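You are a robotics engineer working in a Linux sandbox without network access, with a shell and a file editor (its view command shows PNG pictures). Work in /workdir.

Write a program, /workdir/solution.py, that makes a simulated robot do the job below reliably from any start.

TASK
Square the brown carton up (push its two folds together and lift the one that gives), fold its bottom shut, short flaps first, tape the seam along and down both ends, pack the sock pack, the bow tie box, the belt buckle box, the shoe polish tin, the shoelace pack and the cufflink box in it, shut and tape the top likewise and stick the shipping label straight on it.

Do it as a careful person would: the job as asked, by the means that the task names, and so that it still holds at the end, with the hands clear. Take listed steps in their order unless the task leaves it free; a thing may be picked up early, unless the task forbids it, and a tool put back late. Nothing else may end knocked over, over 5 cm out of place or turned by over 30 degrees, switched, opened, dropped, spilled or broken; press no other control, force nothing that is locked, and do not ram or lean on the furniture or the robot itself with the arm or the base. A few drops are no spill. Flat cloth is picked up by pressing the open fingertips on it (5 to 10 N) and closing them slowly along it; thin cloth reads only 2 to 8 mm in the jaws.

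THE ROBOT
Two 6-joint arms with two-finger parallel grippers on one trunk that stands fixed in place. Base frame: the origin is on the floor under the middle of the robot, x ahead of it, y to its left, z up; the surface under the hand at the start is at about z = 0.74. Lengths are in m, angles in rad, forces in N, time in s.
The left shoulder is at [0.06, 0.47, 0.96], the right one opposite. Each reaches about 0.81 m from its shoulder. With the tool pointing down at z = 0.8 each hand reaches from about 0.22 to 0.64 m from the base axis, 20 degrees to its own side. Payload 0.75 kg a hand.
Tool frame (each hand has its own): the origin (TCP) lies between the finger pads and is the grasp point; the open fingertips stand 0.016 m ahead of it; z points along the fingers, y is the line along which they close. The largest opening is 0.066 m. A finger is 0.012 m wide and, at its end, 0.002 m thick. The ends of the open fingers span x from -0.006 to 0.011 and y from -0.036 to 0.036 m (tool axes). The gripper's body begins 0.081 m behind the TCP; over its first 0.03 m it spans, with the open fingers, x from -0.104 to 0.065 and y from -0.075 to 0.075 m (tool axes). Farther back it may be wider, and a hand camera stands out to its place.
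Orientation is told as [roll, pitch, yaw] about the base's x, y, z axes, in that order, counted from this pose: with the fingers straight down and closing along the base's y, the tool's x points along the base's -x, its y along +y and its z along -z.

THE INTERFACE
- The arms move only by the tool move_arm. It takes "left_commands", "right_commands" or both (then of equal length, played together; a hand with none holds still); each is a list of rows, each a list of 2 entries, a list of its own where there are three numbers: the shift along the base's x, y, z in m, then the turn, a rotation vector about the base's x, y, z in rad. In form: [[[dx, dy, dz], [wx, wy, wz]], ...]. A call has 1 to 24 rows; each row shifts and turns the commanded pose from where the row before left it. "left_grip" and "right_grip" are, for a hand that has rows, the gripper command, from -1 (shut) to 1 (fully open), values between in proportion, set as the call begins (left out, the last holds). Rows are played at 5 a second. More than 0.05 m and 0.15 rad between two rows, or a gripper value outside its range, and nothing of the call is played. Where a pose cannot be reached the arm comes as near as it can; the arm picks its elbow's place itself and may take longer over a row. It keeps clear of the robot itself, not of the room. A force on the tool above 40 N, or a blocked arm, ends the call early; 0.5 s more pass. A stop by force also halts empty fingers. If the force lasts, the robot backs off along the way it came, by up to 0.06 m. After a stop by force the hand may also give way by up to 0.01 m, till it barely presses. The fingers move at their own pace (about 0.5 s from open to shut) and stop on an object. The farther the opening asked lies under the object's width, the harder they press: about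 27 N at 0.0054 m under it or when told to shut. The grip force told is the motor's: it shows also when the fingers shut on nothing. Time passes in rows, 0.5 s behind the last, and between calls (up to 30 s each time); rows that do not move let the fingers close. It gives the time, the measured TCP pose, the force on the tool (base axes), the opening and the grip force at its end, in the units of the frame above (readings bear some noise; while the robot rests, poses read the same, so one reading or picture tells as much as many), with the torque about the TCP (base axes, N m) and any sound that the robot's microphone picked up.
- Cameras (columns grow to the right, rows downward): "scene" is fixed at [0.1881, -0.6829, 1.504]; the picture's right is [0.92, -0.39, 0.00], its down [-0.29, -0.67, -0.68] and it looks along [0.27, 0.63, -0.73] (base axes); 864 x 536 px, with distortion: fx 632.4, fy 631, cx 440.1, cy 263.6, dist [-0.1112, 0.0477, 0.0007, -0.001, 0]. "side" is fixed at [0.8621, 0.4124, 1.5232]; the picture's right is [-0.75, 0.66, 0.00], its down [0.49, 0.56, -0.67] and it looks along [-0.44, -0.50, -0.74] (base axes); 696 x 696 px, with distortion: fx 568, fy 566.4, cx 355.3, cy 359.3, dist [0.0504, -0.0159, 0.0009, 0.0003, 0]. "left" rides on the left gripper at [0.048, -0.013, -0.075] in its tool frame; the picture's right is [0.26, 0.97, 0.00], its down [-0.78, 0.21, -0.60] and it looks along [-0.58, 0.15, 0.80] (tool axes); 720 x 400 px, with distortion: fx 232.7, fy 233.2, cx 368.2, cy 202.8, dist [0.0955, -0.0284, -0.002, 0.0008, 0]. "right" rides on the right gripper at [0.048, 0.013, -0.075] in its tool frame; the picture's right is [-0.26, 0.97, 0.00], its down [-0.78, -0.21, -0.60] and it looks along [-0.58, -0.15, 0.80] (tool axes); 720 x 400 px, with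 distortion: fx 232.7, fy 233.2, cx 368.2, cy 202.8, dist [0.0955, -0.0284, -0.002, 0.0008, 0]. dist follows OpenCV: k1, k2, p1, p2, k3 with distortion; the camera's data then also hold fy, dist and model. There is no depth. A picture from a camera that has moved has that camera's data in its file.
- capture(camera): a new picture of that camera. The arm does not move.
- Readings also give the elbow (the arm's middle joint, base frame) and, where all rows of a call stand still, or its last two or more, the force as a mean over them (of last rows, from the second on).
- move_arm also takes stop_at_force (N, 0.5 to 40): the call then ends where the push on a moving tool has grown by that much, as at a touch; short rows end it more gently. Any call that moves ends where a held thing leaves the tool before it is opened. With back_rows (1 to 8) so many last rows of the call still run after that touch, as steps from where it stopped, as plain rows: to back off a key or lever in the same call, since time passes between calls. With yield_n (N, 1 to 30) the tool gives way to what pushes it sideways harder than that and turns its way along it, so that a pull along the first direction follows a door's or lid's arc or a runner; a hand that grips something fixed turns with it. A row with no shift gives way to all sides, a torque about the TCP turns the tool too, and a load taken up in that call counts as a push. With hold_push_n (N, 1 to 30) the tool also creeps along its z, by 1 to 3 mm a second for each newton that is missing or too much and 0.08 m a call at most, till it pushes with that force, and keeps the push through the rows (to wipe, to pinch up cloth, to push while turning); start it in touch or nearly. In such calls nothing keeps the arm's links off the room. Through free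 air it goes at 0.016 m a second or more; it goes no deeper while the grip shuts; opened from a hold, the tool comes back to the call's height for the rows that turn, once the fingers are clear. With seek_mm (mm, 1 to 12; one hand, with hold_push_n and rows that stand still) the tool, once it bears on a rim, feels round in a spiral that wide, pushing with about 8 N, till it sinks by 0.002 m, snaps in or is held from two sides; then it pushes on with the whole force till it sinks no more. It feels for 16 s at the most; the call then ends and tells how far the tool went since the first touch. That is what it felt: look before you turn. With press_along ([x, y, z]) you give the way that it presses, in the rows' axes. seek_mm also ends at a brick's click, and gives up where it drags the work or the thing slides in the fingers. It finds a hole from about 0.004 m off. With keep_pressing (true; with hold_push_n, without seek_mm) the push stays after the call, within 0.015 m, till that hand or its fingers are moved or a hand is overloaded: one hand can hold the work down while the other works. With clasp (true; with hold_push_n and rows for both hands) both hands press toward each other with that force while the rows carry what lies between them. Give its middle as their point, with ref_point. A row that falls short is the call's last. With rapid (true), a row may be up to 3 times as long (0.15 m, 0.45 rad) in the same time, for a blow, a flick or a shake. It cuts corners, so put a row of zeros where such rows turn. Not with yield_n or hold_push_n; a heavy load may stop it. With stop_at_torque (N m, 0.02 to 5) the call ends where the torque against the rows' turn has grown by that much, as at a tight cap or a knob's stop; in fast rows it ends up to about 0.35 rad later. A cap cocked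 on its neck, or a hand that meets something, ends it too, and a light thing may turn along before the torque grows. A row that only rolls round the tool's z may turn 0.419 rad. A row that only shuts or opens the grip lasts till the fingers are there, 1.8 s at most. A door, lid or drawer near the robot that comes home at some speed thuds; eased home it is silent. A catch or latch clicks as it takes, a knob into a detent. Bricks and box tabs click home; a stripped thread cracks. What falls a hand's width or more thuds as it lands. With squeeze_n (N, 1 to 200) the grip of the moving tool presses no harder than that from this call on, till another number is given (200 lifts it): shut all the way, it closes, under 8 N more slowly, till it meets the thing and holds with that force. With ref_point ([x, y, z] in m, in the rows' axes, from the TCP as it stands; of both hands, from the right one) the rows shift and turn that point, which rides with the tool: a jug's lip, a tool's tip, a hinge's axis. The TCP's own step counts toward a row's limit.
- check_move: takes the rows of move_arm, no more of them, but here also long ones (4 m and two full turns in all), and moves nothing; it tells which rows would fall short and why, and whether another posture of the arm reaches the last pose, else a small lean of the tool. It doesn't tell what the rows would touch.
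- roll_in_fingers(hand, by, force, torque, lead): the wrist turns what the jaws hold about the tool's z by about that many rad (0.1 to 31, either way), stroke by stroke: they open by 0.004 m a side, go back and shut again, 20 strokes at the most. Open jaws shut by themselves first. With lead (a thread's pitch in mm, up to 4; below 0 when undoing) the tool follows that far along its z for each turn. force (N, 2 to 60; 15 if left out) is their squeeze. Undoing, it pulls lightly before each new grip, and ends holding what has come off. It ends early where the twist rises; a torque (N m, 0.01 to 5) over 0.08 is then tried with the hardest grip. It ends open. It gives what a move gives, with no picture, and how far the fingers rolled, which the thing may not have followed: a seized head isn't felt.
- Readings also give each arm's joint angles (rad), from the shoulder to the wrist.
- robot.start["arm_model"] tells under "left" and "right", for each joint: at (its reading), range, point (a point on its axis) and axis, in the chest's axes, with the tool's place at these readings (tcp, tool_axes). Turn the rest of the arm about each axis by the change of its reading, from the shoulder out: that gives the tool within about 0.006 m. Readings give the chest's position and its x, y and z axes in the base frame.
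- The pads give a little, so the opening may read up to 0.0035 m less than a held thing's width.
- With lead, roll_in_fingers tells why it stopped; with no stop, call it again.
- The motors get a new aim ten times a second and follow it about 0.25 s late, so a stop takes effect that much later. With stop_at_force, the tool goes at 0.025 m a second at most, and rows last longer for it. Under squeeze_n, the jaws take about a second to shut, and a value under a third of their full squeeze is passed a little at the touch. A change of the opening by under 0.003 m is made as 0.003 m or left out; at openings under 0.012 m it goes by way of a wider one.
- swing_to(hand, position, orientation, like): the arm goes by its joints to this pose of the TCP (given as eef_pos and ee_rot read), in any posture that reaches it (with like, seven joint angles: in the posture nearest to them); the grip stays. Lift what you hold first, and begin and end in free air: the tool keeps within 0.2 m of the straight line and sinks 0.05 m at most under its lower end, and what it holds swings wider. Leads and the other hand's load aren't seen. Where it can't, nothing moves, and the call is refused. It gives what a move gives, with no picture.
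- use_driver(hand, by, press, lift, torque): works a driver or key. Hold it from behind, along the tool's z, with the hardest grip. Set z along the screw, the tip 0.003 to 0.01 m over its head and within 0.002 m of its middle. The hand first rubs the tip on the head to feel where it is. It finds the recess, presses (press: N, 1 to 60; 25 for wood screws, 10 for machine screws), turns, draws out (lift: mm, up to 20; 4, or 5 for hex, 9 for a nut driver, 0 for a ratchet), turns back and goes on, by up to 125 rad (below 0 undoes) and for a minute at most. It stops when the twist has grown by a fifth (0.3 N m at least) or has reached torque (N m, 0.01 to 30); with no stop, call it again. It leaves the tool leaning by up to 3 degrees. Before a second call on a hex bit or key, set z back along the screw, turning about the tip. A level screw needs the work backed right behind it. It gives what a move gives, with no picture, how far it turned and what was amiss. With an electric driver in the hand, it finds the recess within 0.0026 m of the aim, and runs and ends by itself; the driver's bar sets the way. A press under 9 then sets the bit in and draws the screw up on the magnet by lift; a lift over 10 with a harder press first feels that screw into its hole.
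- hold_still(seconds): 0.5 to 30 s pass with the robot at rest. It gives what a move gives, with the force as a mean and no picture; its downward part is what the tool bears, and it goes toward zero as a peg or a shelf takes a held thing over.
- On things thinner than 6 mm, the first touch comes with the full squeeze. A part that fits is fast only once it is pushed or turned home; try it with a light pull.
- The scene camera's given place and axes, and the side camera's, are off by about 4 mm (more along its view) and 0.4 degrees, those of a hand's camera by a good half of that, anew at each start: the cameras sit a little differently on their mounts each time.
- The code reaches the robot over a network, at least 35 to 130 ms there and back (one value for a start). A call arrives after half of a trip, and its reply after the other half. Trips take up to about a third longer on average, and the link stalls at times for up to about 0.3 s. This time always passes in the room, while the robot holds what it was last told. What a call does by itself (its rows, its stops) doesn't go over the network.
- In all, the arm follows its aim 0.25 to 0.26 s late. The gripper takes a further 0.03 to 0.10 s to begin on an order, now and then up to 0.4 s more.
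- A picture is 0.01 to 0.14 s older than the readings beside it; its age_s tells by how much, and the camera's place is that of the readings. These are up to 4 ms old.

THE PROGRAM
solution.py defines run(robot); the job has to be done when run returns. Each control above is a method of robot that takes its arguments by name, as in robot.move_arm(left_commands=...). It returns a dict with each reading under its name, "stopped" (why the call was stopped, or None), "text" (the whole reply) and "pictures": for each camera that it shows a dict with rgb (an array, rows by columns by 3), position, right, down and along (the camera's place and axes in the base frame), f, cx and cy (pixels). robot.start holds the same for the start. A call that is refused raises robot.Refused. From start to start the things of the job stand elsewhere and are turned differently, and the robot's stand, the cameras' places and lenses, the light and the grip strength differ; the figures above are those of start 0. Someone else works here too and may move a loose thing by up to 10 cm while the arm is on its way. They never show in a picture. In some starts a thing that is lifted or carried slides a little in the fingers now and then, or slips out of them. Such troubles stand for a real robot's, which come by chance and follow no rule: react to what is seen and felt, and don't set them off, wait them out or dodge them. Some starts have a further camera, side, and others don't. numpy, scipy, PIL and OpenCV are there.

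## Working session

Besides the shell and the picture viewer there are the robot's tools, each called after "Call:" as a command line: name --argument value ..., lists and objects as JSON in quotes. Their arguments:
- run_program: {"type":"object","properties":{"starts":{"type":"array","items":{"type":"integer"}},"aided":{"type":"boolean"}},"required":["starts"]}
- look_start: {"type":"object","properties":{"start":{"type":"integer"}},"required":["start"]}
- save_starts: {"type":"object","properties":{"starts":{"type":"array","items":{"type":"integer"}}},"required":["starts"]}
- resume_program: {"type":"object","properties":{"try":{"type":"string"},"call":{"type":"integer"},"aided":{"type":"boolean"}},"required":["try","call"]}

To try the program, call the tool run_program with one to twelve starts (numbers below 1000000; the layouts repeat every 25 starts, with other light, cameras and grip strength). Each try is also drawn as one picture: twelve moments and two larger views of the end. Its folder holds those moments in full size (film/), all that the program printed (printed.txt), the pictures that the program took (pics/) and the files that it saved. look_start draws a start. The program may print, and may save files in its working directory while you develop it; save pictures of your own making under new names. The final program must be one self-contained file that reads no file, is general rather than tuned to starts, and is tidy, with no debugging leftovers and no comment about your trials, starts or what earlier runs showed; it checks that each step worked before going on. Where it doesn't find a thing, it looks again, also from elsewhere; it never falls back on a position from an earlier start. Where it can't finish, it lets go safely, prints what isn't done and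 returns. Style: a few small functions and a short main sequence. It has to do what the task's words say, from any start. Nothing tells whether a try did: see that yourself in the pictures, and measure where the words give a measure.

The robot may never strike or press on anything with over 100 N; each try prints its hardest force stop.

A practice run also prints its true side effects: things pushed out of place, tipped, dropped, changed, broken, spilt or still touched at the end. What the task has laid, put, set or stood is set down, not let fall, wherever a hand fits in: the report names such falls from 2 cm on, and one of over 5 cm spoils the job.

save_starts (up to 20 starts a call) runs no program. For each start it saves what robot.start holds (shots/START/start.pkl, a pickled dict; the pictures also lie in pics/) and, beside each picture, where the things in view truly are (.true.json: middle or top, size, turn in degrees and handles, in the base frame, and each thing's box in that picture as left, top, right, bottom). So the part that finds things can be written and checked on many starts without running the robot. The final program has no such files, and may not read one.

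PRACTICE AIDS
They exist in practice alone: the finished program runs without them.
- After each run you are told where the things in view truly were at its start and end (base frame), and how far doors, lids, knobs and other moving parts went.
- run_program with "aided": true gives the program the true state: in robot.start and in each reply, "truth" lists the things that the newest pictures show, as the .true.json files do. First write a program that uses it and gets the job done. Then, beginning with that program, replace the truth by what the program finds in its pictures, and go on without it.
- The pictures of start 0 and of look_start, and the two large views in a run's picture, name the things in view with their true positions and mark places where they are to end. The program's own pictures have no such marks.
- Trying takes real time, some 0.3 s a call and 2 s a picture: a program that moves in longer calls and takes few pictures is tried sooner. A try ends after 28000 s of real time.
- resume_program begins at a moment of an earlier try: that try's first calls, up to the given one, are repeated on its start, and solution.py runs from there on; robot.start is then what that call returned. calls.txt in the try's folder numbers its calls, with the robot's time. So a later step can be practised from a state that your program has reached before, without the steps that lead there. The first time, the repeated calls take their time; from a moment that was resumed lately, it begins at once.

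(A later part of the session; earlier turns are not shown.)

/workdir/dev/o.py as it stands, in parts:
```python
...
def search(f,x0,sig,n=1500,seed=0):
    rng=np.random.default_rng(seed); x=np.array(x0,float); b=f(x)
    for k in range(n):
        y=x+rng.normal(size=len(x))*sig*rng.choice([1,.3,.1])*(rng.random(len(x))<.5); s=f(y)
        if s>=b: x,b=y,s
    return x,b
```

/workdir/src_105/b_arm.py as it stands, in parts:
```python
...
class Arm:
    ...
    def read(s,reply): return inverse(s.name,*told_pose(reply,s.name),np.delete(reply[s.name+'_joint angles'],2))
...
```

View /workdir/v/m.png

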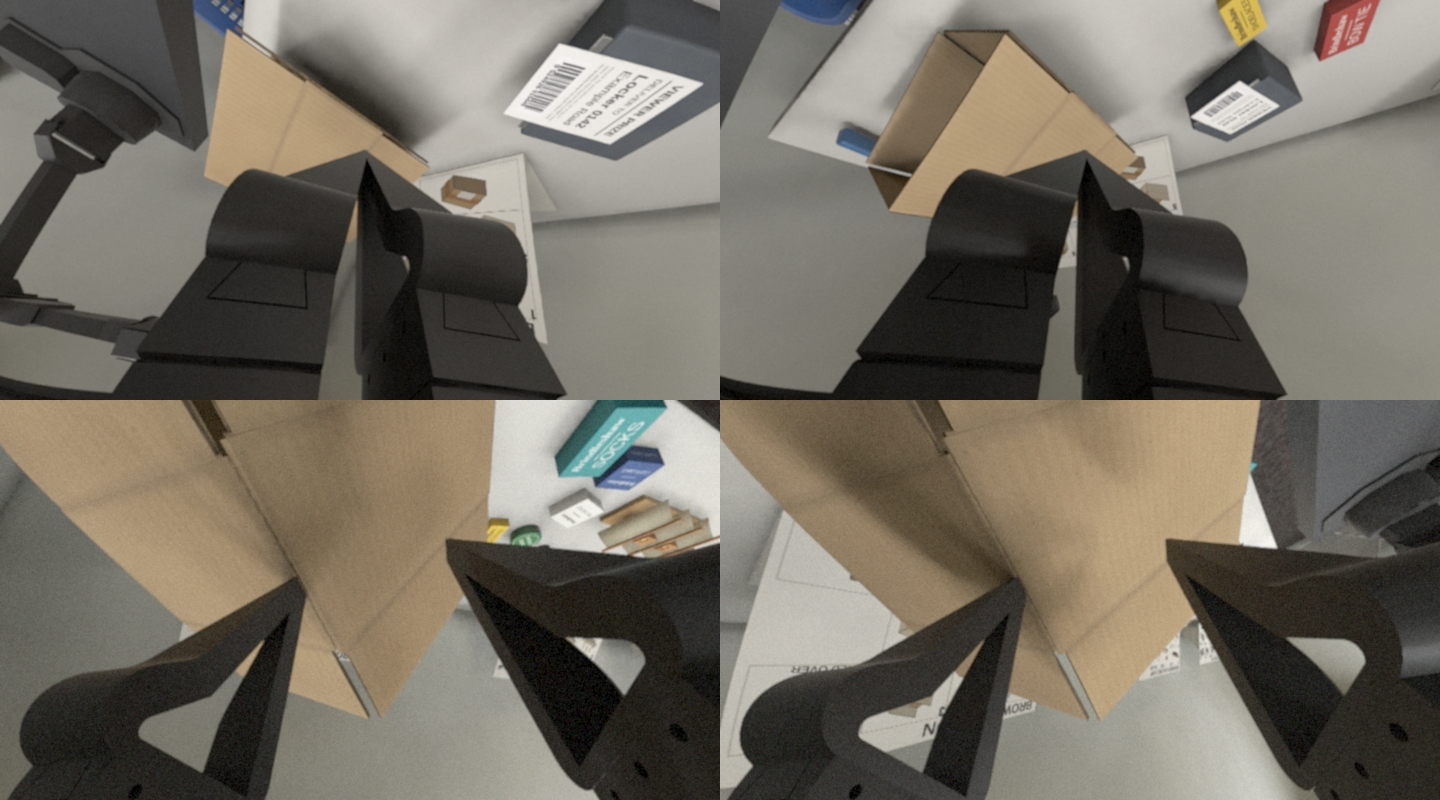

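```bash
cd /workdir && python3 - <<'E'
import glob,re
for f in sorted(glob.glob('runs/*/log.txt'))[-110:]:
    L=open(f).read().split('\n')
    for i,l in enumerate(L):
        if re.search(r'push \[ ?-?0\.\d? +[12]\.\d? +-5\. ?\]',l) and not re.search(r'push \[ ?-?0\.\d? +[12]\.\d? +-5\. ?\]',L[i-1]):
            def s(l): return re.sub(r' +',' ',re.sub(r'push.*F ','F ',re.sub(r'.* err','',l)))
            print(f[5:-8],s(L[i-1]),'|',s(L[i+1]),'|',s(L[i+2]),'|',s(L[i+3]) if i+3<len(L) else '')
            break
E
```

```text
067_start24  [-1 0 2] rot [-1 1 2] F [7.9, -5.6, -6.4] |  [-2 2 -1] rot [-1 -2 1] F [10.6, -4.8, -0.5] |  [-1 -1 1] rot [ 4 -2 -3] F [6.7, 0.2, 4.6] |  [-1 5 7] rot [ 3 -7 3] F [-9.4, -12.4, 10.5]
073_start0  [-2 4 0] rot [ 5 3 -2] F [12.2, -8.1, -7.7] |  [-4 2 0] rot [-1 2 -5] F [10.9, -5.0, -1.5] |  [-3 1 1] rot [-5 2 -9] F [5.5, -0.5, 2.3] |  [-3 1 -7] rot [-8 16 1] F [-12.1, -10.8, -1.3]
075_start0  [4 0 6] rot [ 3 -10 8] F [-7.0, -7.3, 18.9] |  [1 3 9] rot [11 -6 12] F [-9.5, -10.0, 13.5] |  [-7 13 5] rot [18 2 33] F [6.7, 9.0, 8.7] |  [-2 -1 1] rot [ 4 9 -1] F [-0.5, 0.1, -6.0]
078_start0  [2 0 7] rot [ -3 -18 -2] F [-6.2, -7.1, 19.2] |  [-4 3 9] rot [ 4 -8 8] F [-9.8, -9.3, 11.9] |  [-9 11 5] rot [ 5 0 23] F [7.5, 8.4, 6.4] |  [-5 -2 0] rot [-3 12 3] F [2.3, 2.9, -4.5]
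078_start1  [-11 5 -20] rot [-25 42 18] F [-11.9, -9.7, -2.1] |  [-7 4 -7] rot [-6 13 11] F [-10.2, -9.6, 0.6] |  [-6 5 -8] rot [-4 20 6] F [11.9, 9.6, -0.6] |  [-1 0 3] rot [ 1 10 5] F [-1.7, 1.1, -4.2]
081_start26  [0 6 8] rot [ 2 -25 14] F [-5.6, -4.9, 19.6] |  [ 1 0 11] rot [ 6 -11 0] F [-0.7, -6.4, 18.3] |  [-12 17 4] rot [10 2 30] F [6.4, 8.4, 9.3] |  [-3 0 2] rot [-3 9 0] F [-0.6, 0.4, -4.8]
081_start27  [1 3 9] rot [ 15 -20 9] F [-10.2, -5.3, 31.1] |  [ 3 -1 12] rot [ 16 -16 -2] F [-6.1, -9.3, 29.4] |  [-5 5 1] rot [15 7 18] F [4.8, 3.5, 4.9] |  [-2 -1 -1] rot [2 1 6] F [0.7, 1.2, -6.6]
081_start29  [2 2 6] rot [ -3 -13 2] F [-4.8, -5.5, 21.2] |  [-2 4 9] rot [ 2 -9 4] F [-8.5, -8.9, 14.8] |  [-7 12 5] rot [ 9 -1 16] F [4.8, 5.7, 8.8] |  [-4 1 1] rot [ 4 4 -4] F [0.9, 2.0, -4.7]
081_start36  [1 3 7] rot [ 6 -17 4] F [-4.4, -6.4, 17.5] |  [-4 2 8] rot [ 3 -2 5] F [-10.9, -10.6, 11.0] |  [-9 12 5] rot [14 4 18] F [8.6, 8.3, 7.6] |  [-7 0 -2] rot [-1 16 6] F [1.0, 1.5, -4.1]
081_start38  [3 2 8] rot [ 6 -22 4] F [-6.2, -6.0, 22.9] |  [ 2 0 11] rot [ 10 -11 4] F [-8.0, -9.2, 19.4] |  [-6 7 6] rot [ 15 -11 18] F [4.1, 6.0, 9.3] |  [-2 1 2] rot [3 3 4] F [-0.7, 1.4, -6.2]
081_start44  [2 1 7] rot [ -6 -15 5] F [-6.5, -5.9, 21.3] |  [ 0 -1 9] rot [-4 -5 -1] F [-7.5, -9.5, 19.7] |  [-8 11 4] rot [ 7 3 19] F [4.2, 5.4, 9.3] |  [-2 0 2] rot [ 1 -3 4] F [1.0, 0.7, -5.2]
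082_start69  [0 3 5] rot [ -3 -13 11] F [-6.8, -4.7, 19.6] |  [-4 1 8] rot [6 0 4] F [-4.6, -6.0, 18.6] |  [-9 11 5] rot [15 6 22] F [5.1, 4.2, 8.4] |  [-2 -3 0] rot [ 3 3 -2] F [1.1, 1.2, -4.5]
083_start51  [ 4 -3 5] rot [ -4 -10 -5] F [-9.4, -9.8, 19.1] |  [ 1 -1 7] rot [1 0 1] F [1.4, -2.7, 18.2] |  [-6 10 4] rot [ 9 3 19] F [7.2, 6.0, 8.5] |  [-2 -1 1] rot [2 6 0] F [-0.4, 0.4, -5.1]
083_start52  [1 2 5] rot [-6 -7 5] F [-8.0, -4.6, 24.0] |  [-1 -2 7] rot [ 1 -5 -5] F [-3.7, -7.7, 29.6] |  [-5 7 5] rot [ 9 -4 11] F [0.8, 4.2, 11.7] |  [-1 -1 0] rot [ 4 -5 -1] F [-0.1, 1.5, -5.2]
083_start53  [1 7 8] rot [ 7 -11 13] F [-9.0, -4.5, 19.6] |  [ 1 -2 10] rot [ 5 -2 0] F [-3.4, -7.8, 20.4] |  [-7 13 6] rot [10 7 26] F [6.0, 5.9, 7.9] |  [-3 -1 0] rot [-2 5 6] F [-0.2, 0.5, -4.5]
083_start54  [ -6 3 -16] rot [-21 30 12] F [-8.6, -4.6, -1.1] |  [-4 3 -7] rot [-10 7 5] F [-7.1, -6.7, 1.4] |  [-4 4 -6] rot [-6 15 3] F [9.4, 6.3, -1.7] |  [-1 0 2] rot [6 3 1] F [0.4, 1.6, -5.2]
083_start55  [0 3 6] rot [-2 -9 3] F [-8.6, -5.9, 20.7] |  [-1 -1 8] rot [ 1 -4 2] F [-9.8, -10.8, 18.8] |  [-9 10 5] rot [10 7 19] F [3.4, 5.8, 8.5] |  [-2 -2 0] rot [-1 2 4] F [-0.6, 0.7, -5.7]
083_start56  [ -9 1 -14] rot [-26 27 10] F [-6.5, -6.1, -1.2] |  [-6 2 -5] rot [-8 6 7] F [-7.9, -8.5, 0.0] |  [-4 4 -5] rot [-3 8 5] F [8.3, 7.5, -0.6] |  [-2 -2 0] rot [ 6 4 -2] F [-0.3, 0.2, -5.3]
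083_start57  [2 4 6] rot [ 6 -16 4] F [-5.2, -5.3, 20.0] |  [0 3 7] rot [10 -2 3] F [-8.1, -11.3, 15.8] |  [-8 10 5] rot [17 3 14] F [4.4, 6.4, 9.2] |  [-2 -1 1] rot [ 4 -2 2] F [-0.5, 0.8, -4.7]
083_start62  [1 3 8] rot [ 2 -16 10] F [-7.6, -5.3, 23.7] |  [ 2 0 10] rot [ 4 -12 -4] F [-2.3, -8.4, 25.1] |  [-7 9 6] rot [ 9 -2 17] F [5.4, 5.0, 8.4] |  [-2 -1 2] rot [ 1 2 -3] F [0.4, 1.0, -5.4]
083_start63  [3 2 7] rot [ 9 -17 1] F [-6.3, -4.3, 20.0] |  [1 0 9] rot [11 -7 1] F [-7.0, -7.4, 14.3] |  [-4 7 7] rot [17 -4 7] F [3.6, 6.0, 8.1] |  [-3 1 1] rot [5 3 1] F [-0.1, 1.9, -4.8]
085_start83  [0 3 6] rot [ 8 -8 14] F [-6.5, -6.2, 20.0] |  [-4 0 8] rot [ 7 -2 16] F [-9.1, -10.0, 12.8] |  [-8 11 5] rot [18 1 26] F [5.0, 6.6, 8.9] |  [-3 1 1] rot [ 4 11 4] F [-0.1, 1.3, -5.0]
085_start85  [3 1 6] rot [ 8 -17 7] F [-5.1, -5.7, 21.5] |  [0 1 9] rot [12 -5 2] F [-8.4, -9.7, 16.4] |  [-7 7 5] rot [14 1 19] F [4.7, 5.6, 7.8] |  [-2 -1 3] rot [3 5 4] F [2.2, 2.3, -4.4]
085_start89  [1 3 6] rot [ 1 -17 2] F [-4.5, -4.4, 19.6] |  [-2 4 9] rot [12 -7 3] F [-6.4, -6.6, 13.2] |  [-10 12 4] rot [ 6 9 20] F [5.1, 7.2, 8.6] |  [-2 0 3] rot [ 5 5 -2] F [0.1, 1.5, -4.3]
085_start90  [1 2 7] rot [ 2 -14 12] F [-6.5, -6.7, 23.6] |  [0 1 9] rot [ 9 -7 5] F [-8.1, -11.2, 17.5] |  [-8 9 5] rot [16 -1 20] F [2.7, 5.8, 8.5] |  [-3 -1 0] rot [3 3 5] F [-0.4, 0.9, -4.6]
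085_start91  [0 6 4] rot [-3 -7 11] F [-5.3, -5.2, 17.5] |  [-4 2 6] rot [0 5 7] F [-7.0, -7.9, 17.5] |  [-7 12 4] rot [ 8 5 27] F [6.7, 4.5, 8.5] |  [-1 -1 1] rot [-2 4 5] F [0.8, 1.5, -5.2]
085_start92  [2 2 7] rot [ 3 -18 9] F [-7.0, -5.1, 23.5] |  [3 1 9] rot [ 10 -11 2] F [-6.8, -9.8, 17.8] |  [-7 9 5] rot [12 3 19] F [1.9, 5.7, 10.3] |  [-2 -2 1] rot [-4 -1 7] F [0.2, 0.9, -5.1]
085_start93  [3 0 6] rot [ -2 -17 0] F [-4.7, -7.0, 20.2] |  [-3 1 8] rot [-2 -6 10] F [-11.3, -14.0, 14.5] |  [-5 7 5] rot [11 -7 14] F [6.7, 7.2, 8.2] |  [-2 -2 0] rot [3 3 0] F [9.5, 7.0, 1.9]
085_start95  [-11 3 -18] rot [-30 43 16] F [-9.0, -7.3, -1.1] |  [-9 2 -7] rot [-12 19 12] F [-10.1, -9.1, 0.4] |  [-7 4 -7] rot [-16 23 8] F [10.9, 8.4, -1.0] |  [-2 -1 2] rot [4 3 1] F [0.0, 1.0, -4.8]
085_start96  [3 4 6] rot [ 11 -20 9] F [-1.9, -5.7, 18.9] |  [ 0 -1 8] rot [ 2 -5 11] F [-9.1, -12.9, 15.7] |  [-7 11 4] rot [19 -6 27] F [6.6, 6.8, 7.7] |  [-2 -1 0] rot [4 7 5] F [0.0, 0.6, -5.2]
085_start97  [4 2 6] rot [ 7 -13 2] F [-5.8, -6.5, 17.9] |  [-1 3 8] rot [8 3 2] F [-11.3, -12.0, 11.0] |  [-6 10 5] rot [10 2 17] F [7.8, 7.7, 7.1] |  [-3 1 0] rot [0 8 3] F [-0.8, 0.3, -6.0]
085_start98  [5 1 7] rot [ 10 -27 4] F [-4.6, -6.2, 19.7] |  [0 3 9] rot [ 11 -10 5] F [-10.6, -11.9, 13.1] |  [-7 12 5] rot [14 -4 29] F [7.3, 8.1, 8.5] |  [-1 -1 -1] rot [ 4 11 7] F [-0.6, 0.3, -5.1]
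085_start99  [5 1 7] rot [ 13 -22 2] F [-3.7, -7.2, 19.7] |  [-2 4 9] rot [14 -6 4] F [-8.7, -12.0, 10.7] |  [-9 10 5] rot [17 -3 16] F [2.8, 7.4, 7.3] |  [-3 -2 -1] rot [ 1 9 -1] F [9.3, 8.3, 0.6]
086_start101  [-2 6 5] rot [ -4 -13 13] F [-9.0, -6.2, 19.0] |  [ 0 -2 7] rot [-1 -3 5] F [-3.5, -7.5, 16.0] |  [-6 8 5] rot [ 8 1 23] F [8.6, 7.5, 9.0] |  [-2 0 -2] rot [0 6 4] F [-0.7, 0.6, -5.1]
086_start52  [2 3 7] rot [ 2 -14 3] F [-7.2, -4.4, 22.8] |  [ 1 -2 9] rot [ 3 -10 0] F [-6.5, -9.9, 27.1] |  [-4 7 6] rot [ 16 -10 6] F [4.3, 3.9, 10.8] |  [-2 -1 2] rot [ 0 -5 2] F [1.7, 1.2, -2.2]
086_start53  [1 2 8] rot [ -1 -20 10] F [-7.5, -4.3, 21.1] |  [ 0 -3 10] rot [ 1 -7 -2] F [-2.9, -6.1, 20.9] |  [-8 12 4] rot [ 8 6 24] F [5.2, 5.8, 6.5] |  [-3 0 1] rot [-6 2 1] F [-0.4, 1.0, -4.9]
086_start56  [ -9 1 -16] rot [-27 29 7] F [-8.8, -7.0, -1.3] |  [-6 0 -6] rot [-13 14 2] F [-8.6, -7.3, 0.7] |  [-5 2 -6] rot [-3 6 -2] F [9.7, 7.3, -1.5] |  [-3 -1 2] rot [ 0 4 -2] F [-1.1, 1.3, -5.6]
086_start57  [0 2 5] rot [ -2 -15 10] F [-5.7, -5.1, 19.1] |  [-3 0 7] rot [ 1 -2 4] F [-8.9, -10.6, 13.8] |  [-8 6 4] rot [ 6 -1 20] F [5.7, 6.2, 7.5] |  [-2 -3 3] rot [ 4 -1 4] F [3.9, 2.7, -2.4]
086_start59  [ 0 -1 0] rot [-6 0 3] F [-7.4, 8.8, 8.5] |  [1 2 0] rot [ 2 3 -1] F [8.2, -10.6, 3.4] |  [1 2 0] rot [3 1 2] F [7.2, -10.2, 2.3] |  [1 2 0] rot [ 0 -1 2] F [4.8, -7.6, 4.4]
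086_start62  [2 3 8] rot [ 1 -28 8] F [-6.8, -7.2, 23.8] |  [ 4 -1 11] rot [ 4 -19 -1] F [-8.2, -11.3, 19.2] |  [-6 8 7] rot [17 -7 17] F [3.3, 4.8, 11.2] |  [-2 -2 1] rot [ 1 3 -4] F [-0.4, 0.7, -5.2]
086_start63  [2 4 8] rot [ 9 -17 6] F [-6.2, -5.2, 22.3] |  [ 1 2 10] rot [13 -7 4] F [-8.4, -9.3, 18.4] |  [-4 8 6] rot [20 -7 12] F [3.7, 5.1, 9.8] |  [-1 1 2] rot [3 2 0] F [-0.2, 0.7, -4.9]
086_start92  [2 0 7] rot [ 3 -16 10] F [-6.4, -5.4, 23.8] |  [2 1 9] rot [ 9 -9 3] F [-6.0, -8.2, 18.3] |  [-6 6 5] rot [13 -1 17] F [2.3, 5.0, 9.1] |  [-4 0 2] rot [-1 -4 5] F [-0.1, 0.6, -4.4]
086_start93  [ 3 -1 8] rot [ 1 -20 -2] F [-5.0, -7.9, 20.0] |  [-2 0 10] rot [ 5 -11 4] F [-10.9, -12.5, 14.7] |  [-6 6 6] rot [ 14 -12 12] F [6.6, 6.9, 8.1] |  [-3 -3 1] rot [3 7 0] F [10.3, 7.5, 0.5]
086_start95  [3 1 6] rot [ 1 -20 0] F [-5.3, -6.0, 19.2] |  [-1 3 8] rot [ 2 -6 6] F [-7.7, -9.2, 11.9] |  [-8 10 5] rot [10 -3 16] F [5.3, 7.1, 7.6] |  [-3 1 0] rot [ 2 6 -2] F [0.3, 0.9, -4.4]
086_start98  [-1 0 0] rot [-5 1 0] F [-7.1, -8.0, 13.4] |  [5 0 0] rot [ 9 -5 -2] F [2.3, -3.2, 7.3] |  [-4 2 1] rot [-3 -1 15] F [-1.6, -0.2, -5.2] | ## 217 slide True 0s
091_start104  [1 5 6] rot [ 1 -17 12] F [-6.1, -5.4, 20.3] |  [-1 4 8] rot [ 2 -14 7] F [-8.9, -9.7, 13.4] |  [-7 11 5] rot [10 -4 19] F [5.1, 5.1, 8.0] |  [-3 1 0] rot [ 6 1 -1] F [-0.1, 0.9, -4.5]
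091_start105  [0 2 7] rot [-2 -9 2] F [-10.0, -7.2, 21.9] |  [ 0 -3 9] rot [-1 -1 2] F [-4.2, -8.5, 21.1] |  [-8 10 6] rot [ 7 1 14] F [3.9, 5.1, 9.8] |  [-3 -2 0] rot [-3 2 1] F [-1.3, 0.0, -5.1]
091_start108  [1 4 7] rot [ 4 -17 10] F [-6.6, -5.8, 20.3] |  [-2 3 9] rot [ 9 -6 8] F [-9.1, -10.1, 16.8] |  [-9 13 5] rot [12 0 27] F [3.7, 7.3, 9.1] |  [-4 0 1] rot [3 3 2] F [0.4, 1.3, -5.6]
091_start109  [ 1 -1 0] rot [-8 -2 1] F [-1.5, 0.5, 7.4] |  [2 2 0] rot [3 1 0] F [7.0, -10.7, 3.0] |  [1 3 0] rot [ 2 5 10] F [6.3, -9.1, 3.0] |  [ 1 3 -1] rot [3 1 3] F [0.0, 0.7, -5.8]
091_start110  [2 0 8] rot [ 7 -20 2] F [-3.9, -6.4, 20.9] |  [-1 1 11] rot [12 -3 -1] F [-8.8, -10.4, 15.3] |  [-9 11 6] rot [24 5 20] F [2.8, 6.0, 9.7] |  [-2 -1 1] rot [-2 6 1] F [1.4, 1.2, -4.4]
091_start111  [ 4 0 10] rot [ 3 -24 4] F [-6.4, -7.1, 20.0] |  [ 1 2 11] rot [ 7 -12 0] F [-11.3, -11.4, 17.0] |  [-8 12 6] rot [13 -6 27] F [6.8, 8.9, 9.4] |  [-4 -1 -2] rot [-4 16 -4] F [1.0, 0.6, -4.5]
091_start114  [ 0 0 -1] rot [ 3 -5 1] F [-7.7, -7.5, 12.4] |  [5 0 0] rot [ 3 -4 -12] F [1.0, -3.0, 6.1] |  [-3 3 0] rot [ 2 -5 10] F [-1.1, -0.2, -4.9] | ## 223 slide True 1s
091_start116  [3 1 7] rot [ 1 -20 3] F [-6.5, -4.6, 19.3] |  [1 1 9] rot [ 3 -8 3] F [-9.6, -10.3, 14.3] |  [-8 12 5] rot [10 0 19] F [5.4, 6.6, 8.1] |  [-1 1 1] rot [0 7 0] F [-0.9, 0.3, -5.3]
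091_start119  [-2 6 6] rot [ 0 -7 13] F [1.9, -1.1, 23.0] |  [-3 0 8] rot [ 2 -5 3] F [-2.0, -5.5, 17.2] |  [-9 11 5] rot [ 8 -1 23] F [7.3, 5.2, 7.7] |  [-2 -3 0] rot [-5 1 3] F [5.5, 2.8, -1.8]
091_start121  [2 3 7] rot [ 12 -23 -2] F [-5.6, -5.9, 19.3] |  [ 2 -2 9] rot [ 5 -14 -3] F [-9.5, -13.8, 14.5] |  [-7 10 6] rot [19 -9 16] F [5.6, 7.4, 8.7] |  [-2 -1 2] rot [ 1 6 -3] F [-0.5, 1.0, -3.7]
091_start126  [-1 3 6] rot [ -3 -12 12] F [-8.3, -7.0, 19.6] |  [-2 0 8] rot [-1 1 7] F [-3.0, -6.8, 18.8] |  [-10 12 5] rot [11 9 28] F [7.3, 5.8, 7.3] |  [ 0 -2 1] rot [-1 4 0] F [-0.8, -0.1, -4.6]
095_start1002  [3 2 8] rot [ 4 -24 4] F [-6.4, -4.4, 25.3] |  [ 3 -1 10] rot [ 7 -16 1] F [-6.6, -9.6, 24.6] |  [-4 5 8] rot [ 14 -10 12] F [1.2, 3.6, 10.8] |  [-5 -2 2] rot [-1 -2 5] F [2.5, 0.7, -3.2]
095_start1003  [ -9 4 -18] rot [-19 42 13] F [-10.5, -5.5, -1.2] |  [-6 2 -7] rot [-9 15 9] F [2.7, 1.0, 4.1] |  [-5 4 -6] rot [-5 21 12] F [11.4, 5.6, -1.1] |  [-1 0 0] rot [0 6 3] F [-0.4, 0.9, -6.1]
095_start1006  [4 3 8] rot [ 7 -22 4] F [-4.4, -7.4, 21.4] |  [ 2 1 10] rot [ 12 -11 -4] F [-9.1, -12.4, 16.9] |  [-5 9 6] rot [17 -6 20] F [5.9, 6.8, 8.4] |  [-3 -2 1] rot [5 4 3] F [-1.1, 0.6, -5.0]
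095_start1007  [1 3 6] rot [ 1 -14 -3] F [-6.8, -5.9, 21.0] |  [-2 1 7] rot [ 4 -2 -7] F [-10.4, -10.1, 16.2] |  [-7 9 5] rot [10 -4 6] F [5.1, 6.1, 9.2] |  [-3 0 1] rot [4 0 2] F [-1.1, 0.8, -5.3]
095_start1012  [0 4 8] rot [ 0 -16 10] F [-10.0, -6.5, 24.5] |  [11 -9 10] rot [ 8 -24 -15] F [1.4, -9.3, 24.9] |  [-7 9 4] rot [13 5 18] F [2.3, 4.7, 7.7] |  [ 0 -1 1] rot [-5 -2 -2] F [0.0, 0.7, -5.5]
095_start1013  [2 1 8] rot [ 1 -20 1] F [-4.9, -6.3, 20.9] |  [ 2 2 10] rot [ 10 -10 -3] F [-5.4, -7.3, 17.9] |  [-4 8 7] rot [ 18 -11 14] F [3.1, 4.7, 9.8] |  [-3 2 2] rot [3 1 1] F [0.1, 0.5, -5.4]
095_start1022  [ 3 -1 4] rot [-2 -8 0] F [-6.4, -6.6, 18.6] |  [-2 2 6] rot [ 3 -2 5] F [-11.1, -11.4, 11.7] |  [-7 9 3] rot [ 9 -1 21] F [7.5, 7.6, 8.5] |  [-2 0 1] rot [1 4 1] F [-0.7, 0.8, -5.3]
095_start1023  [3 0 7] rot [ 3 -20 -2] F [-4.9, -7.2, 18.4] |  [-2 2 9] rot [ 7 -6 6] F [-10.2, -11.1, 12.7] |  [-7 11 5] rot [13 -5 17] F [7.9, 8.3, 8.4] |  [-5 -1 -1] rot [ 1 7 -1] F [0.1, 0.4, -4.6]
095_start1024  [4 1 8] rot [ 5 -27 -7] F [-5.2, -7.2, 20.8] |  [-1 3 10] rot [ 9 -8 -6] F [-8.4, -11.3, 12.4] |  [-6 8 6] rot [ 14 -14 8] F [5.6, 7.9, 8.2] |  [-4 -2 -2] rot [-1 11 0] F [6.7, 7.1, 0.0]
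095_start104  [0 3 5] rot [ -7 -15 4] F [-6.8, -5.6, 20.9] |  [-2 3 8] rot [ 3 -4 5] F [-8.9, -10.3, 16.1] |  [-10 14 3] rot [12 4 27] F [5.5, 6.2, 8.5] |  [-2 0 1] rot [9 0 1] F [0.6, 0.8, -4.4]
095_start115  [0 5 6] rot [ 5 -13 5] F [-5.2, -4.7, 19.4] |  [-2 3 8] rot [ 7 -4 -2] F [-6.6, -10.8, 16.4] |  [-9 9 5] rot [18 1 11] F [3.2, 6.4, 8.2] |  [-2 -1 3] rot [-1 -3 2] F [-0.4, 1.6, -3.9]
095_start119  [0 4 6] rot [-10 -13 3] F [-7.6, -5.2, 21.0] |  [-3 2 8] rot [ 2 -7 7] F [-1.6, -5.4, 19.1] |  [-9 12 5] rot [ 4 0 22] F [5.4, 5.4, 8.0] |  [ 0 -2 0] rot [ 2 -2 3] F [0.6, 1.1, -4.6]
097_start213  [4 4 9] rot [ 7 -19 9] F [-7.9, -5.7, 26.7] |  [ 6 -1 10] rot [ 12 -18 0] F [-6.4, -9.7, 21.3] |  [-3 8 5] rot [14 -4 21] F [3.5, 6.4, 10.4] |  [-1 1 3] rot [ 6 -5 0] F [1.4, 1.5, -4.0]
097_start214  [-11 4 -19] rot [-16 39 16] F [-9.4, -6.1, -1.2] |  [-7 3 -7] rot [-5 14 13] F [-8.9, -7.5, 0.0] |  [-7 4 -7] rot [-7 18 10] F [11.0, 6.8, 0.2] |  [-3 -1 -1] rot [5 5 4] F [2.5, 2.2, -4.2]
097_start215  [-1 4 7] rot [ 3 -16 13] F [-5.8, -6.7, 21.3] |  [-2 2 9] rot [ 3 -9 6] F [-5.3, -9.4, 16.0] |  [-11 11 5] rot [12 1 23] F [3.3, 6.9, 8.8] |  [-2 -2 1] rot [ 3 -1 4] F [0.6, 1.7, -5.0]
097_start216  [0 7 6] rot [ 4 -14 10] F [-6.8, -3.7, 18.4] |  [-2 0 9] rot [ 8 -4 -3] F [-4.1, -5.8, 20.1] |  [-10 15 5] rot [12 4 21] F [4.9, 5.9, 8.3] |  [-2 0 0] rot [-4 3 0] F [-0.4, 1.2, -4.4]
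097_start217  [1 5 6] rot [ 10 -10 5] F [-5.1, -5.1, 20.1] |  [0 3 9] rot [10 -6 2] F [-5.2, -9.1, 16.0] |  [-7 9 6] rot [14 -6 17] F [4.2, 6.0, 6.3] |  [-3 -2 2] rot [-1 -3 7] F [-0.5, 0.9, -5.1]
097_start218  [2 1 8] rot [ 9 -18 3] F [-6.9, -6.9, 20.6] |  [-2 1 10] rot [ 6 1 11] F [-12.5, -13.7, 14.7] |  [-4 6 7] rot [17 -9 17] F [7.3, 7.6, 8.2] |  [-1 -1 -1] rot [ 2 6 -3] F [8.4, 6.1, 0.2]
097_start219  [-2 7 7] rot [ 2 -12 8] F [-7.3, -5.3, 16.4] |  [ 0 -2 9] rot [-4 -7 -2] F [-2.6, -6.3, 21.4] |  [-6 11 7] rot [11 -9 16] F [6.0, 4.2, 9.8] |  [-2 -2 2] rot [-2 -7 5] F [6.4, 3.1, -1.2]
097_start220  [2 3 7] rot [ 5 -21 7] F [-4.6, -5.3, 18.2] |  [-2 2 8] rot [ 5 -5 8] F [-9.3, -11.0, 13.1] |  [-9 12 5] rot [10 2 25] F [5.5, 7.6, 7.5] |  [-3 0 0] rot [5 6 4] F [0.6, 0.6, -4.8]
097_start221  [2 2 5] rot [ 1 -13 3] F [-5.3, -6.0, 18.9] |  [-1 -2 7] rot [-7 -2 6] F [-10.9, -15.4, 16.0] |  [-6 8 5] rot [ 9 -4 15] F [7.3, 6.5, 7.2] |  [-4 -1 2] rot [4 3 7] F [-0.9, 0.2, -5.3]
097_start222  [0 3 0] rot [ 2 -3 7] F [-8.5, -9.5, 10.9] |  [ 4 -2 0] rot [ 1 2 -10] F [-3.1, -6.8, 8.0] |  [-3 1 2] rot [-2 1 6] F [-0.7, 0.0, -6.4] | ## 190 slide True 0s
097_start223  [2 2 6] rot [ 6 -14 3] F [-4.9, -6.6, 19.2] |  [-4 4 9] rot [ 6 0 10] F [-9.9, -11.7, 12.9] |  [-10 11 3] rot [ 9 -4 25] F [8.1, 8.4, 6.8] |  [-4 0 0] rot [-1 4 4] F [-0.1, 0.1, -4.8]
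097_start224  [4 2 7] rot [ 13 -22 -1] F [-4.6, -7.8, 20.6] |  [-2 3 9] rot [17 -6 7] F [-6.9, -9.0, 15.1] |  [-9 10 4] rot [17 -7 16] F [5.5, 7.9, 7.8] |  [-7 -3 -5] rot [-10 24 -3] F [0.3, 0.9, -5.5]
```

```bash
cd /workdir && cat /tmp/g231d.py /tmp/exp231.py; cat dev/lib.py | head -60; sed -n 1,60p src/d_vision.py; grep -n "def footing" -A4 src/*.py; grep -n "class Label" -A22 src/e_things.py
```

```text
exec(open('/workdir/dev/lib.py').read())
import time
job,S=job_from_pics('101_start231'); rig=job.rig; sc=[k for k,s in enumerate(S) if s[1]=='scene']
first=[k for k in sc if S[k][0]>3][0]; last=sc[sc.index(first)+1]; nxt=sc[sc.index(first)+2]
take_stock(job,[pic_view(rig,s) for s in S[first+1:min(last+15,nxt)]]); g=job.gun; g.home=g.place; print(g.home)
job.box=Carton([0.381,-0.076,rad(56.3)],True,False); job.box.flaps[:]=[55,90,55,90]
V=lambda *n:[pic_view(rig,s) for s in S if s[0] in n]
for th,pl in ((job.goods[0],(0.456,0.135,rad(-15))),(job.goods[1],(0.313,0.145,rad(178)))): th.place=np.array(pl)
rig.robot=None; rig.reply={a:b for a,b in Start(0).start.items() if a!='pictures'}
os.makedirs('runs/x231',exist_ok=True)
with open('runs/x231/ck_5.pkl','wb') as f: Pickler(f).dump((461,job,{},{}))
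ims=[]
for n in ((501,502),(501,502,505,507),(501,502,505,507,509,511),(502,509,511),(502,521,524)):
    g.place=g.home; t=time.time(); W=V(*n); ok=g.find(W,job.large(g),job.edge,1); print(n,ok,g.overturned,SHARE[0],g.place,time.time()-t); g.overturned=False; print('   usual',Thing.fit(g,W,lambda xy:True)); g.overturned=True
ims=[sketch(v,[h for _,hs,_ in g.painted(g.place) for h in hs]) for v in V(502,509,511,521)]; montage(ims,2,720)
t=time.time(); slant,ways=plan_turning(job); print(slant,time.time()-t)
for way,q in ways: print(np.round(np.array([q]+rig.right.track(way[1:],0.1,q)),2))
n=0; bad=[]
for x in (0.35,0.45,0.55,0.62):
  for y in (-0.35,-0.5,-0.62):
    row=''
    for h in range(0,360,30):
        g.place=np.array([x,y,rad(h)]); P=np.vstack([corners(b) for b in g.solids()])
        if P[:,0].min()<0.24 or P[:,0].max()>0.72 or gaps(np.column_stack([P,np.zeros(len(P))]),stack(job.around(g))).min()<0: row+='  . '; continue
        try: row+=' %3d'%plan_turning(job)[0]
        except Unreachable: row+='  X '
    print(x,y,row)
_tape=tape
def first_tape(job):
    rig=job.rig; rig.reply=rig.robot.start
    for arm in rig.arms.values(): arm.halt(rig.reply); arm.grip=rig.width(arm)/0.033-1
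    rig.right.grip=0.6; job.gun.place=job.gun.home; job.look_for(job.gun,rig.right); log('## over',job.gun.overturned); put_gun(job)
    for n in ('scene','right'): rig.shoot(n)
    log('## true',TRUTH.get('blue tape gun')); job.look_at_box(2,50)
STEPS[5]=('x',first_tape); STEPS[6]=('y',tape)
_squeeze=Rig.squeeze
def _sq(s,arm,force):
    w=_squeeze(s,arm,force); s.shoot('scene'); log('## squeeze',force,w,s.reply['right_grip_force'],{k:v for k,v in TRUTH.get('blue tape gun',{}).items() if k in('centre','yaw','tilt')}); return w
Rig.squeeze=_sq
import glob,os,json,pickle,sys
os.makedirs('/tmp/off',exist_ok=True); os.chdir('/tmp/off')
for f in sorted(glob.glob('/workdir/src/*.py')): exec(compile(open(f).read(),f,'exec'))
RESUME=None; SNAP=''; exec(open('/workdir/dev/h.py').read()); os.chdir('/workdir')
class Start:
    class Refused(Exception): pass
    def __init__(s,k): s.start=pickle.load(open(f'/workdir/shots/{k}/start.pkl','rb'))
def truth0(k):
    T={}
    for f in glob.glob(f'/workdir/shots/{k}/pics/*.true.json'):
        for t in json.load(open(f))['things']: T[t['name']]=t
    return T
def shots(run):
    """[(call,name,reply,picture,truth)] of a run"""
    d=sorted(glob.glob(f'/workdir/runs/{run}*'))[-1]; out=[]; f=open(d+'/shots.pkl','rb'); pics={}
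    for p in sorted(glob.glob(d+'/pics/*.png')): pics.setdefault(p.split('_')[-1][:-4],[]).append(p)
    while True:
        try: out.append(pickle.load(f))
        except EOFError: break
    cache=d+'/sums.pkl'
    if os.path.exists(cache): sums=pickle.load(open(cache,'rb'))
    else:
        sums={(n,int(cv2.imread(p)[::7,::7].sum())):p for n in pics for p in pics[n]}; pickle.dump(sums,open(cache,'wb'))
    for s in out: s[3]['file']=sums.get((s[1],s[4]))
    out=[s for s in out if s[3]['file']]
    return out
def view_of(rig,s):
    rig.reply=s[2]; rgb=cv2.imread(s[3]['file'])[:,:,::-1].copy(); assert int(rgb[::7,::7].sum())==s[4],s[3]['file']; v=View(rig,s[1],dict(s[3],rgb=rgb)); v.rgb=rgb; v.call=s[0]; return v
def sketch(v,hulls,im=None,col=(0,255,0)):
    im=(255*(v.rgb[:,:,::-1]/255.)**0.8).astype(np.uint8).copy() if im is None else im
    for P in hulls:
        if ((P-v.position)@v.axes[:,2]).min()>0.01: cv2.polylines(im,[cv2.convexHull((np.clip(v.project(P),-2000,2000)*16).astype(np.int32))],True,col,1,cv2.LINE_AA,4)
    return im
def montage(ims,cols,w=480,name='m'):
    h=int(w*ims[0].shape[0]/ims[0].shape[1]); ims=[cv2.resize(i if i.ndim==3 else cv2.cvtColor(i,cv2.COLOR_GRAY2BGR),(w,h),interpolation=cv2.INTER_AREA) for i in ims]
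    while len(ims)%cols: ims.append(ims[0]*0)
    cv2.imwrite(f'/workdir/v/{name}.png',np.vstack([np.hstack(ims[i:i+cols]) for i in range(0,len(ims),cols)]))
def plan_view(job,extra=(),res=0.0016):
    im=np.full((int(0.56/res),int(1.4/res),3),255,np.uint8); px=lambda P:np.column_stack([(0.7-P[:,1])/res,(0.74-P[:,0])/res]).astype(np.int32)
    for b in job.clutter: g=int(230-(b[0][2]+b[2][2]-TABLE)*2000); cv2.fillConvexPoly(im,cv2.convexHull(px(corners(b))),(g,g,g))
    for b in job.around()[len(job.clutter):]: cv2.polylines(im,[cv2.convexHull(px(corners(b)))],True,(0,0,255),1)
    for b in extra: cv2.polylines(im,[cv2.convexHull(px(corners(b)))],True,(255,0,0),1)
    cv2.polylines(im,[px(np.array([[job.edge,-1,0],[job.edge,1,0]]))],False,(0,160,0),1); return im
def pics_of(run):
    """shots-like entries rebuilt from the pics folder of a run of the final build"""
    d=sorted(glob.glob(f'/workdir/runs/{run}*'))[-1]; st=Start(0).start; mount={}
    for h in SIDE:
        c=st['pictures'][h]; p,M=told_pose(st,h); mount[h]=(np.array(c['position'])-p)@M,M.T@tool(c['along'],np.array(c['down']))
    out=[]
    for f in sorted(glob.glob(d+'/pics/*.png'),key=lambda f:int(os.path.basename(f).split('_')[0])):
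        n,name=os.path.basename(f)[:-4].split('_'); c=json.load(open(f[:-4]+'.json')); c['file']=f; r={}
        if name in SIDE:
            M=tool(c['along'],np.array(c['down']))@mount[name][1].T; p=np.array(c['position'])-M@mount[name][0]
            r={name+'_eef_pos':p,name+'_ee_rot':Rotation.from_matrix(M@DOWN.T).as_euler('xyz'),name+'_joint angles':np.insert(inverse(name,p,M,WRISTS[0]),2,0)}
        if name!='side': out.append((int(n),name,r,c,None,[]))
    return out
def pic_view(rig,s):
    rig.reply=s[2]; rgb=cv2.imread(s[3]['file'])[:,:,::-1].copy(); v=View(rig,s[1],dict(s[3],rgb=rgb)); v.call=s[0]; return v
def job_from_pics(run):
    S=pics_of(run); job=Job(Start(0)); rig=job.rig; sc=[k for k,s in enumerate(S) if s[1]=='scene']
SECTION='Seeing'
NOTE="Paints: hue and its spread (degrees), then the ranges of saturation and of brightness against the table's."
CARD=(32,10,0.2,1.1,0.12,9); BLUE=(212,8,0.3,1.1,0.12,9); ORANGE=(33,7,0.53,1.1,0.12,9); WHITE=(0,180,-1,0.14,1.03,9); DARK=(0,180,-1,1.1,-1,0.5)
LIGHT=(0,180,-1,0.2,0.7,9); PRINT='grey print on a light ground'
def table_grey(rgb,usual=None):
    """The colour that the grey table has in a picture. It is tinted like its usual colour in that camera, or else like the dark robot."""
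    def tint(colours): return np.log(colours)@[[1,1],[0,-2],[-1,1]]
    some=cv2.GaussianBlur(rgb,(0,0),0.7)[::4,::4].reshape(-1,3)+2.; green=some[:,1]
    cast=np.median(tint(some[(green>25)&(green<70)]),0) if usual is None else tint(usual); grey=some[(np.abs(tint(some)-cast)<[0.25,0.16]).all(1)&(green>70)]
    if len(grey)<100: return np.float32([150,146,137]) if usual is None else usual
    return np.float32(np.median(grey[grey[:,1]>=np.percentile(grey[:,1],60)],0))
class View:
    """A picture, and where its camera was once the errors of the arm and of the mount are allowed for."""
    def __init__(s,rig,name,picture):
        s.name=name; s.rgb=picture['rgb']; s.grey=table_grey(s.rgb,rig.greys[name]); s.size=np.array(s.rgb.shape[1::-1]); s.maps={}
        s.focus=np.array([picture['f'],picture.get('fy',picture['f'])]); s.centre=np.array([picture['cx'],picture['cy']]); s.dist=np.array(picture.get('dist',[0]*5),float)
        s.mount=np.array(picture['position']),tool(picture['along'],np.array(picture['down'])); s.arm=rig.arms.get(name)
        if s.arm: p,M=told_pose(rig.reply,name); s.q=s.arm.read(rig.reply); s.mount=(s.mount[0]-p)@M,M.T@s.mount[1]
        s.correct(s.arm.errors if s.arm else rig.scene_errors); s.ignore([])
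    def correct(s,errors):
        p,M=s.arm.pose(s.q,errors) if s.arm else (np.zeros(3),np.eye(3))
        s.position=p+M@(s.mount[0]+errors[-6:-3]); s.axes=M@rv(errors[-3:])@s.mount[1]; return s
    def project(s,points):
        local=(np.atleast_2d(points)-s.position)@s.axes; x,y=local[:,:2].T/local[:,2]; k1,k2,p1,p2,k3=s.dist; r=np.minimum(x*x+y*y,3); g=1+k1*r+k2*r*r+k3*r**3
        return np.column_stack([x*g+2*p1*x*y+p2*(r+2*x*x),y*g+p1*(r+2*y*y)+2*p2*x*y])*s.focus+s.centre
    def sees(s,points):
        ahead=(points-s.position)@s.axes[:,2]>0.02; return ahead&(np.abs(s.project(points)-s.size/2)<s.size/2-4).all(1)
    def rays(s,pixels):
        flat=((pixels-s.centre)/s.focus).reshape(-1,1,2); flat=cv2.undistortPointsIter(flat,np.eye(3),s.dist,None,None,(3,30,1e-8))[:,0]
        return np.column_stack([flat,np.ones(len(flat))])@s.axes.T
    def sample(s,picture,points): return ndimage.map_coordinates(picture,s.project(points).T[::-1],order=1)
    def colour(s): return (cv2.GaussianBlur(s.rgb.astype(np.float32),(0,0),0.7)+2)/s.grey
    def hsv(s):
        """Hue, saturation, and brightness against that of the table near by."""
        hue,saturation,value=cv2.split(cv2.cvtColor(s.colour(),cv2.COLOR_RGB2HSV)); grey=((saturation<0.12)&(value>0.55))[::4,::4]; coarse=value[::4,::4]; level=1
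        for limit in (0.45,0.2,0.12,0.08):
            weight=np.float32(grey&(np.abs(coarse/level-1)<limit)); level=(ndimage.gaussian_filter(weight*coarse,14)+0.01)/(ndimage.gaussian_filter(weight,14)+0.01)
        return hue,saturation,value/cv2.resize(level,value.shape[::-1])
    def likeness(s,paint):
        """How much each pixel speaks for (up to 100) or against (down to -100) a paint; the dark robot and gleams say nothing."""
        if paint not in s.maps:
            hue,saturation,value=s.hsv()
            def disc(size): return cv2.getStructuringElement(cv2.MORPH_ELLIPSE,[2*round(size*s.focus[0]/max(s.position[2]-TABLE,0.1)/2)+3]*2)
            def closed(picture,size): return cv2.morphologyEx(picture,cv2.MORPH_CLOSE,disc(size))
            if paint==PRINT:
                ground=closed(value,0.005); plain=cv2.erode(ramp(saturation,0.2,0.14)*ramp(value,0.25,0.35),np.ones((5,5)))
                ink=(ground-value)*ramp(ground,0.8,0.9)*plain; like=closed(ramp(ink/np.maximum(cv2.dilate(ink,disc(0.03)),0.2),0.25,0.45),0.021)
            else:
                shade,spread,pale,deep,dim,bright=paint; like=ramp(np.abs(wrap(hue-shade,360)),spread+5,spread)*ramp(np.minimum(value-dim,bright-value),-0.03,0.03)
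                like=closed(like*ramp(np.minimum(saturation-pale,deep-saturation),-0.05,0.05),0.003)
            mute=((value<0.42)|(value>0.7)&ndimage.binary_fill_holes(like>0.5))*ramp(saturation,0.35,0.25)
            s.maps=dict(list(s.maps.items())[-1:]); s.maps[paint]=np.int8(100*(like-(1-like)*(1-mute)))
        return s.maps[paint]
    def card_edges(s):
        """A map whose steps are the carton's outline, and where the robot hides that outline."""
        if 'edges' not in s.maps:
            colour=s.colour(); red,green,blue=cv2.split(np.log(colour)); value=colour.max(2)
            card=ramp(red-blue,0.1,0.4)*ramp(np.abs(green-0.6*red-0.4*blue),0.22,0.14); dark=((value<0.42)&(card<0.6))|(value<0.16)
            s.maps['edges']=np.uint8(255*np.maximum(card,ramp(value,0.55,0.25))),cv2.dilate(cv2.morphologyEx(dark.astype(np.uint8),cv2.MORPH_OPEN,np.ones((7,7))),np.ones((5,5)))
        return s.maps['edges']
src/a_geometry.py:42:def footing(solid,others):
src/a_geometry.py-43-    """Distance of a solid's footprint from some upright solids."""
src/a_geometry.py-44-    grid=np.array([[x,y,0] for x in np.linspace(-1,1,5) for y in np.linspace(-1,1,5)]); points=spot(solid[0],0.003)+grid*solid[2]@solid[1].T
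src/a_geometry.py-45-    return gaps(np.column_stack([points,np.zeros(len(points))]),stack(others)).min()
83:class Label(Thing):
84-    """The label on its feeder. Its place is that of its middle, with x pointing away from its free end."""
85-    name='label'; skew=None; size=np.array([0.114,0.076]); height=0.075; patch=WHITE,height,0.002,0.012; headings=np.arange(0,6.2,0.35); judge=staticmethod(joint_agreement)
86-    blocks=[block([-0.034,-0.059,0],[0.086,0.059,height]),block([*-size/2,height-0.001],[*size/2,height+0.001])]
87-    parts=[(DARK,corners(blocks[0]),1),(DARK,corners(blocks[1]),-1),(LIGHT,corners(blocks[1]),1)]
88-class Good(Thing):
89-    """One of the things to pack, with the stack (row) that it goes on and how far the hand tilts to get it there."""
90-    def __init__(s,name,paint,size,row,tilt):
91-        s.name=name; s.paint=paint; s.row=row; s.tilt=rad(tilt); s.round='tin' in name; s.lay(size)
92-    def lay(s,size):
93-        """Take the thing to lie with this length, width and height."""
94-        s.size=np.array(size); s.blocks=[(Z*size[2]/2,np.eye(3),s.size/2)]; s.patch=s.paint,size[2],size[0]*size[1]/8,0.012
95-        hull=drum(Z*size[2]/2,size[0]/2,size[2]/2) if s.round else corners(s.blocks[0])
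96-        s.parts=[(s.paint,hull[1::2]*([0.75,0.52,1] if size[1]>size[2] else [0.6,0.2,1]) if s.paint==PRINT else hull,1)]
97-        s.headings=[0] if s.round else np.arange(0,3.1,0.26)
98-    def fit(s,views,allowed):
99-        place,share=super().fit(views,allowed); return s.by_outline(views,place) if s.paint==PRINT and share>0.2 else place,share
100-    def by_outline(s,views,place):
101-        """The place close by at which the top is brighter than what shows beside it, along most of its outline."""
102-        rim=np.array([np.roll([side,along],axis) for axis in (0,1) for side in (-1,1) for along in np.linspace(-0.85,0.85,8)])
103-        places=place+np.mgrid[-0.012:0.013:0.002,-0.012:0.013:0.002,0:3.14:0.06].reshape(3,-1).T; turned=np.exp(1j*places[:,2:]); score=0
104-        def ring(out):
105-            xy=places[:,:2]@[[1],[1j]]+turned*((rim*s.size[:2]/2+out*np.trunc(rim))@[1,1j]); return np.column_stack([xy.real.ravel(),xy.imag.ravel(),np.full(xy.size,TABLE+s.level+s.size[2])])
```

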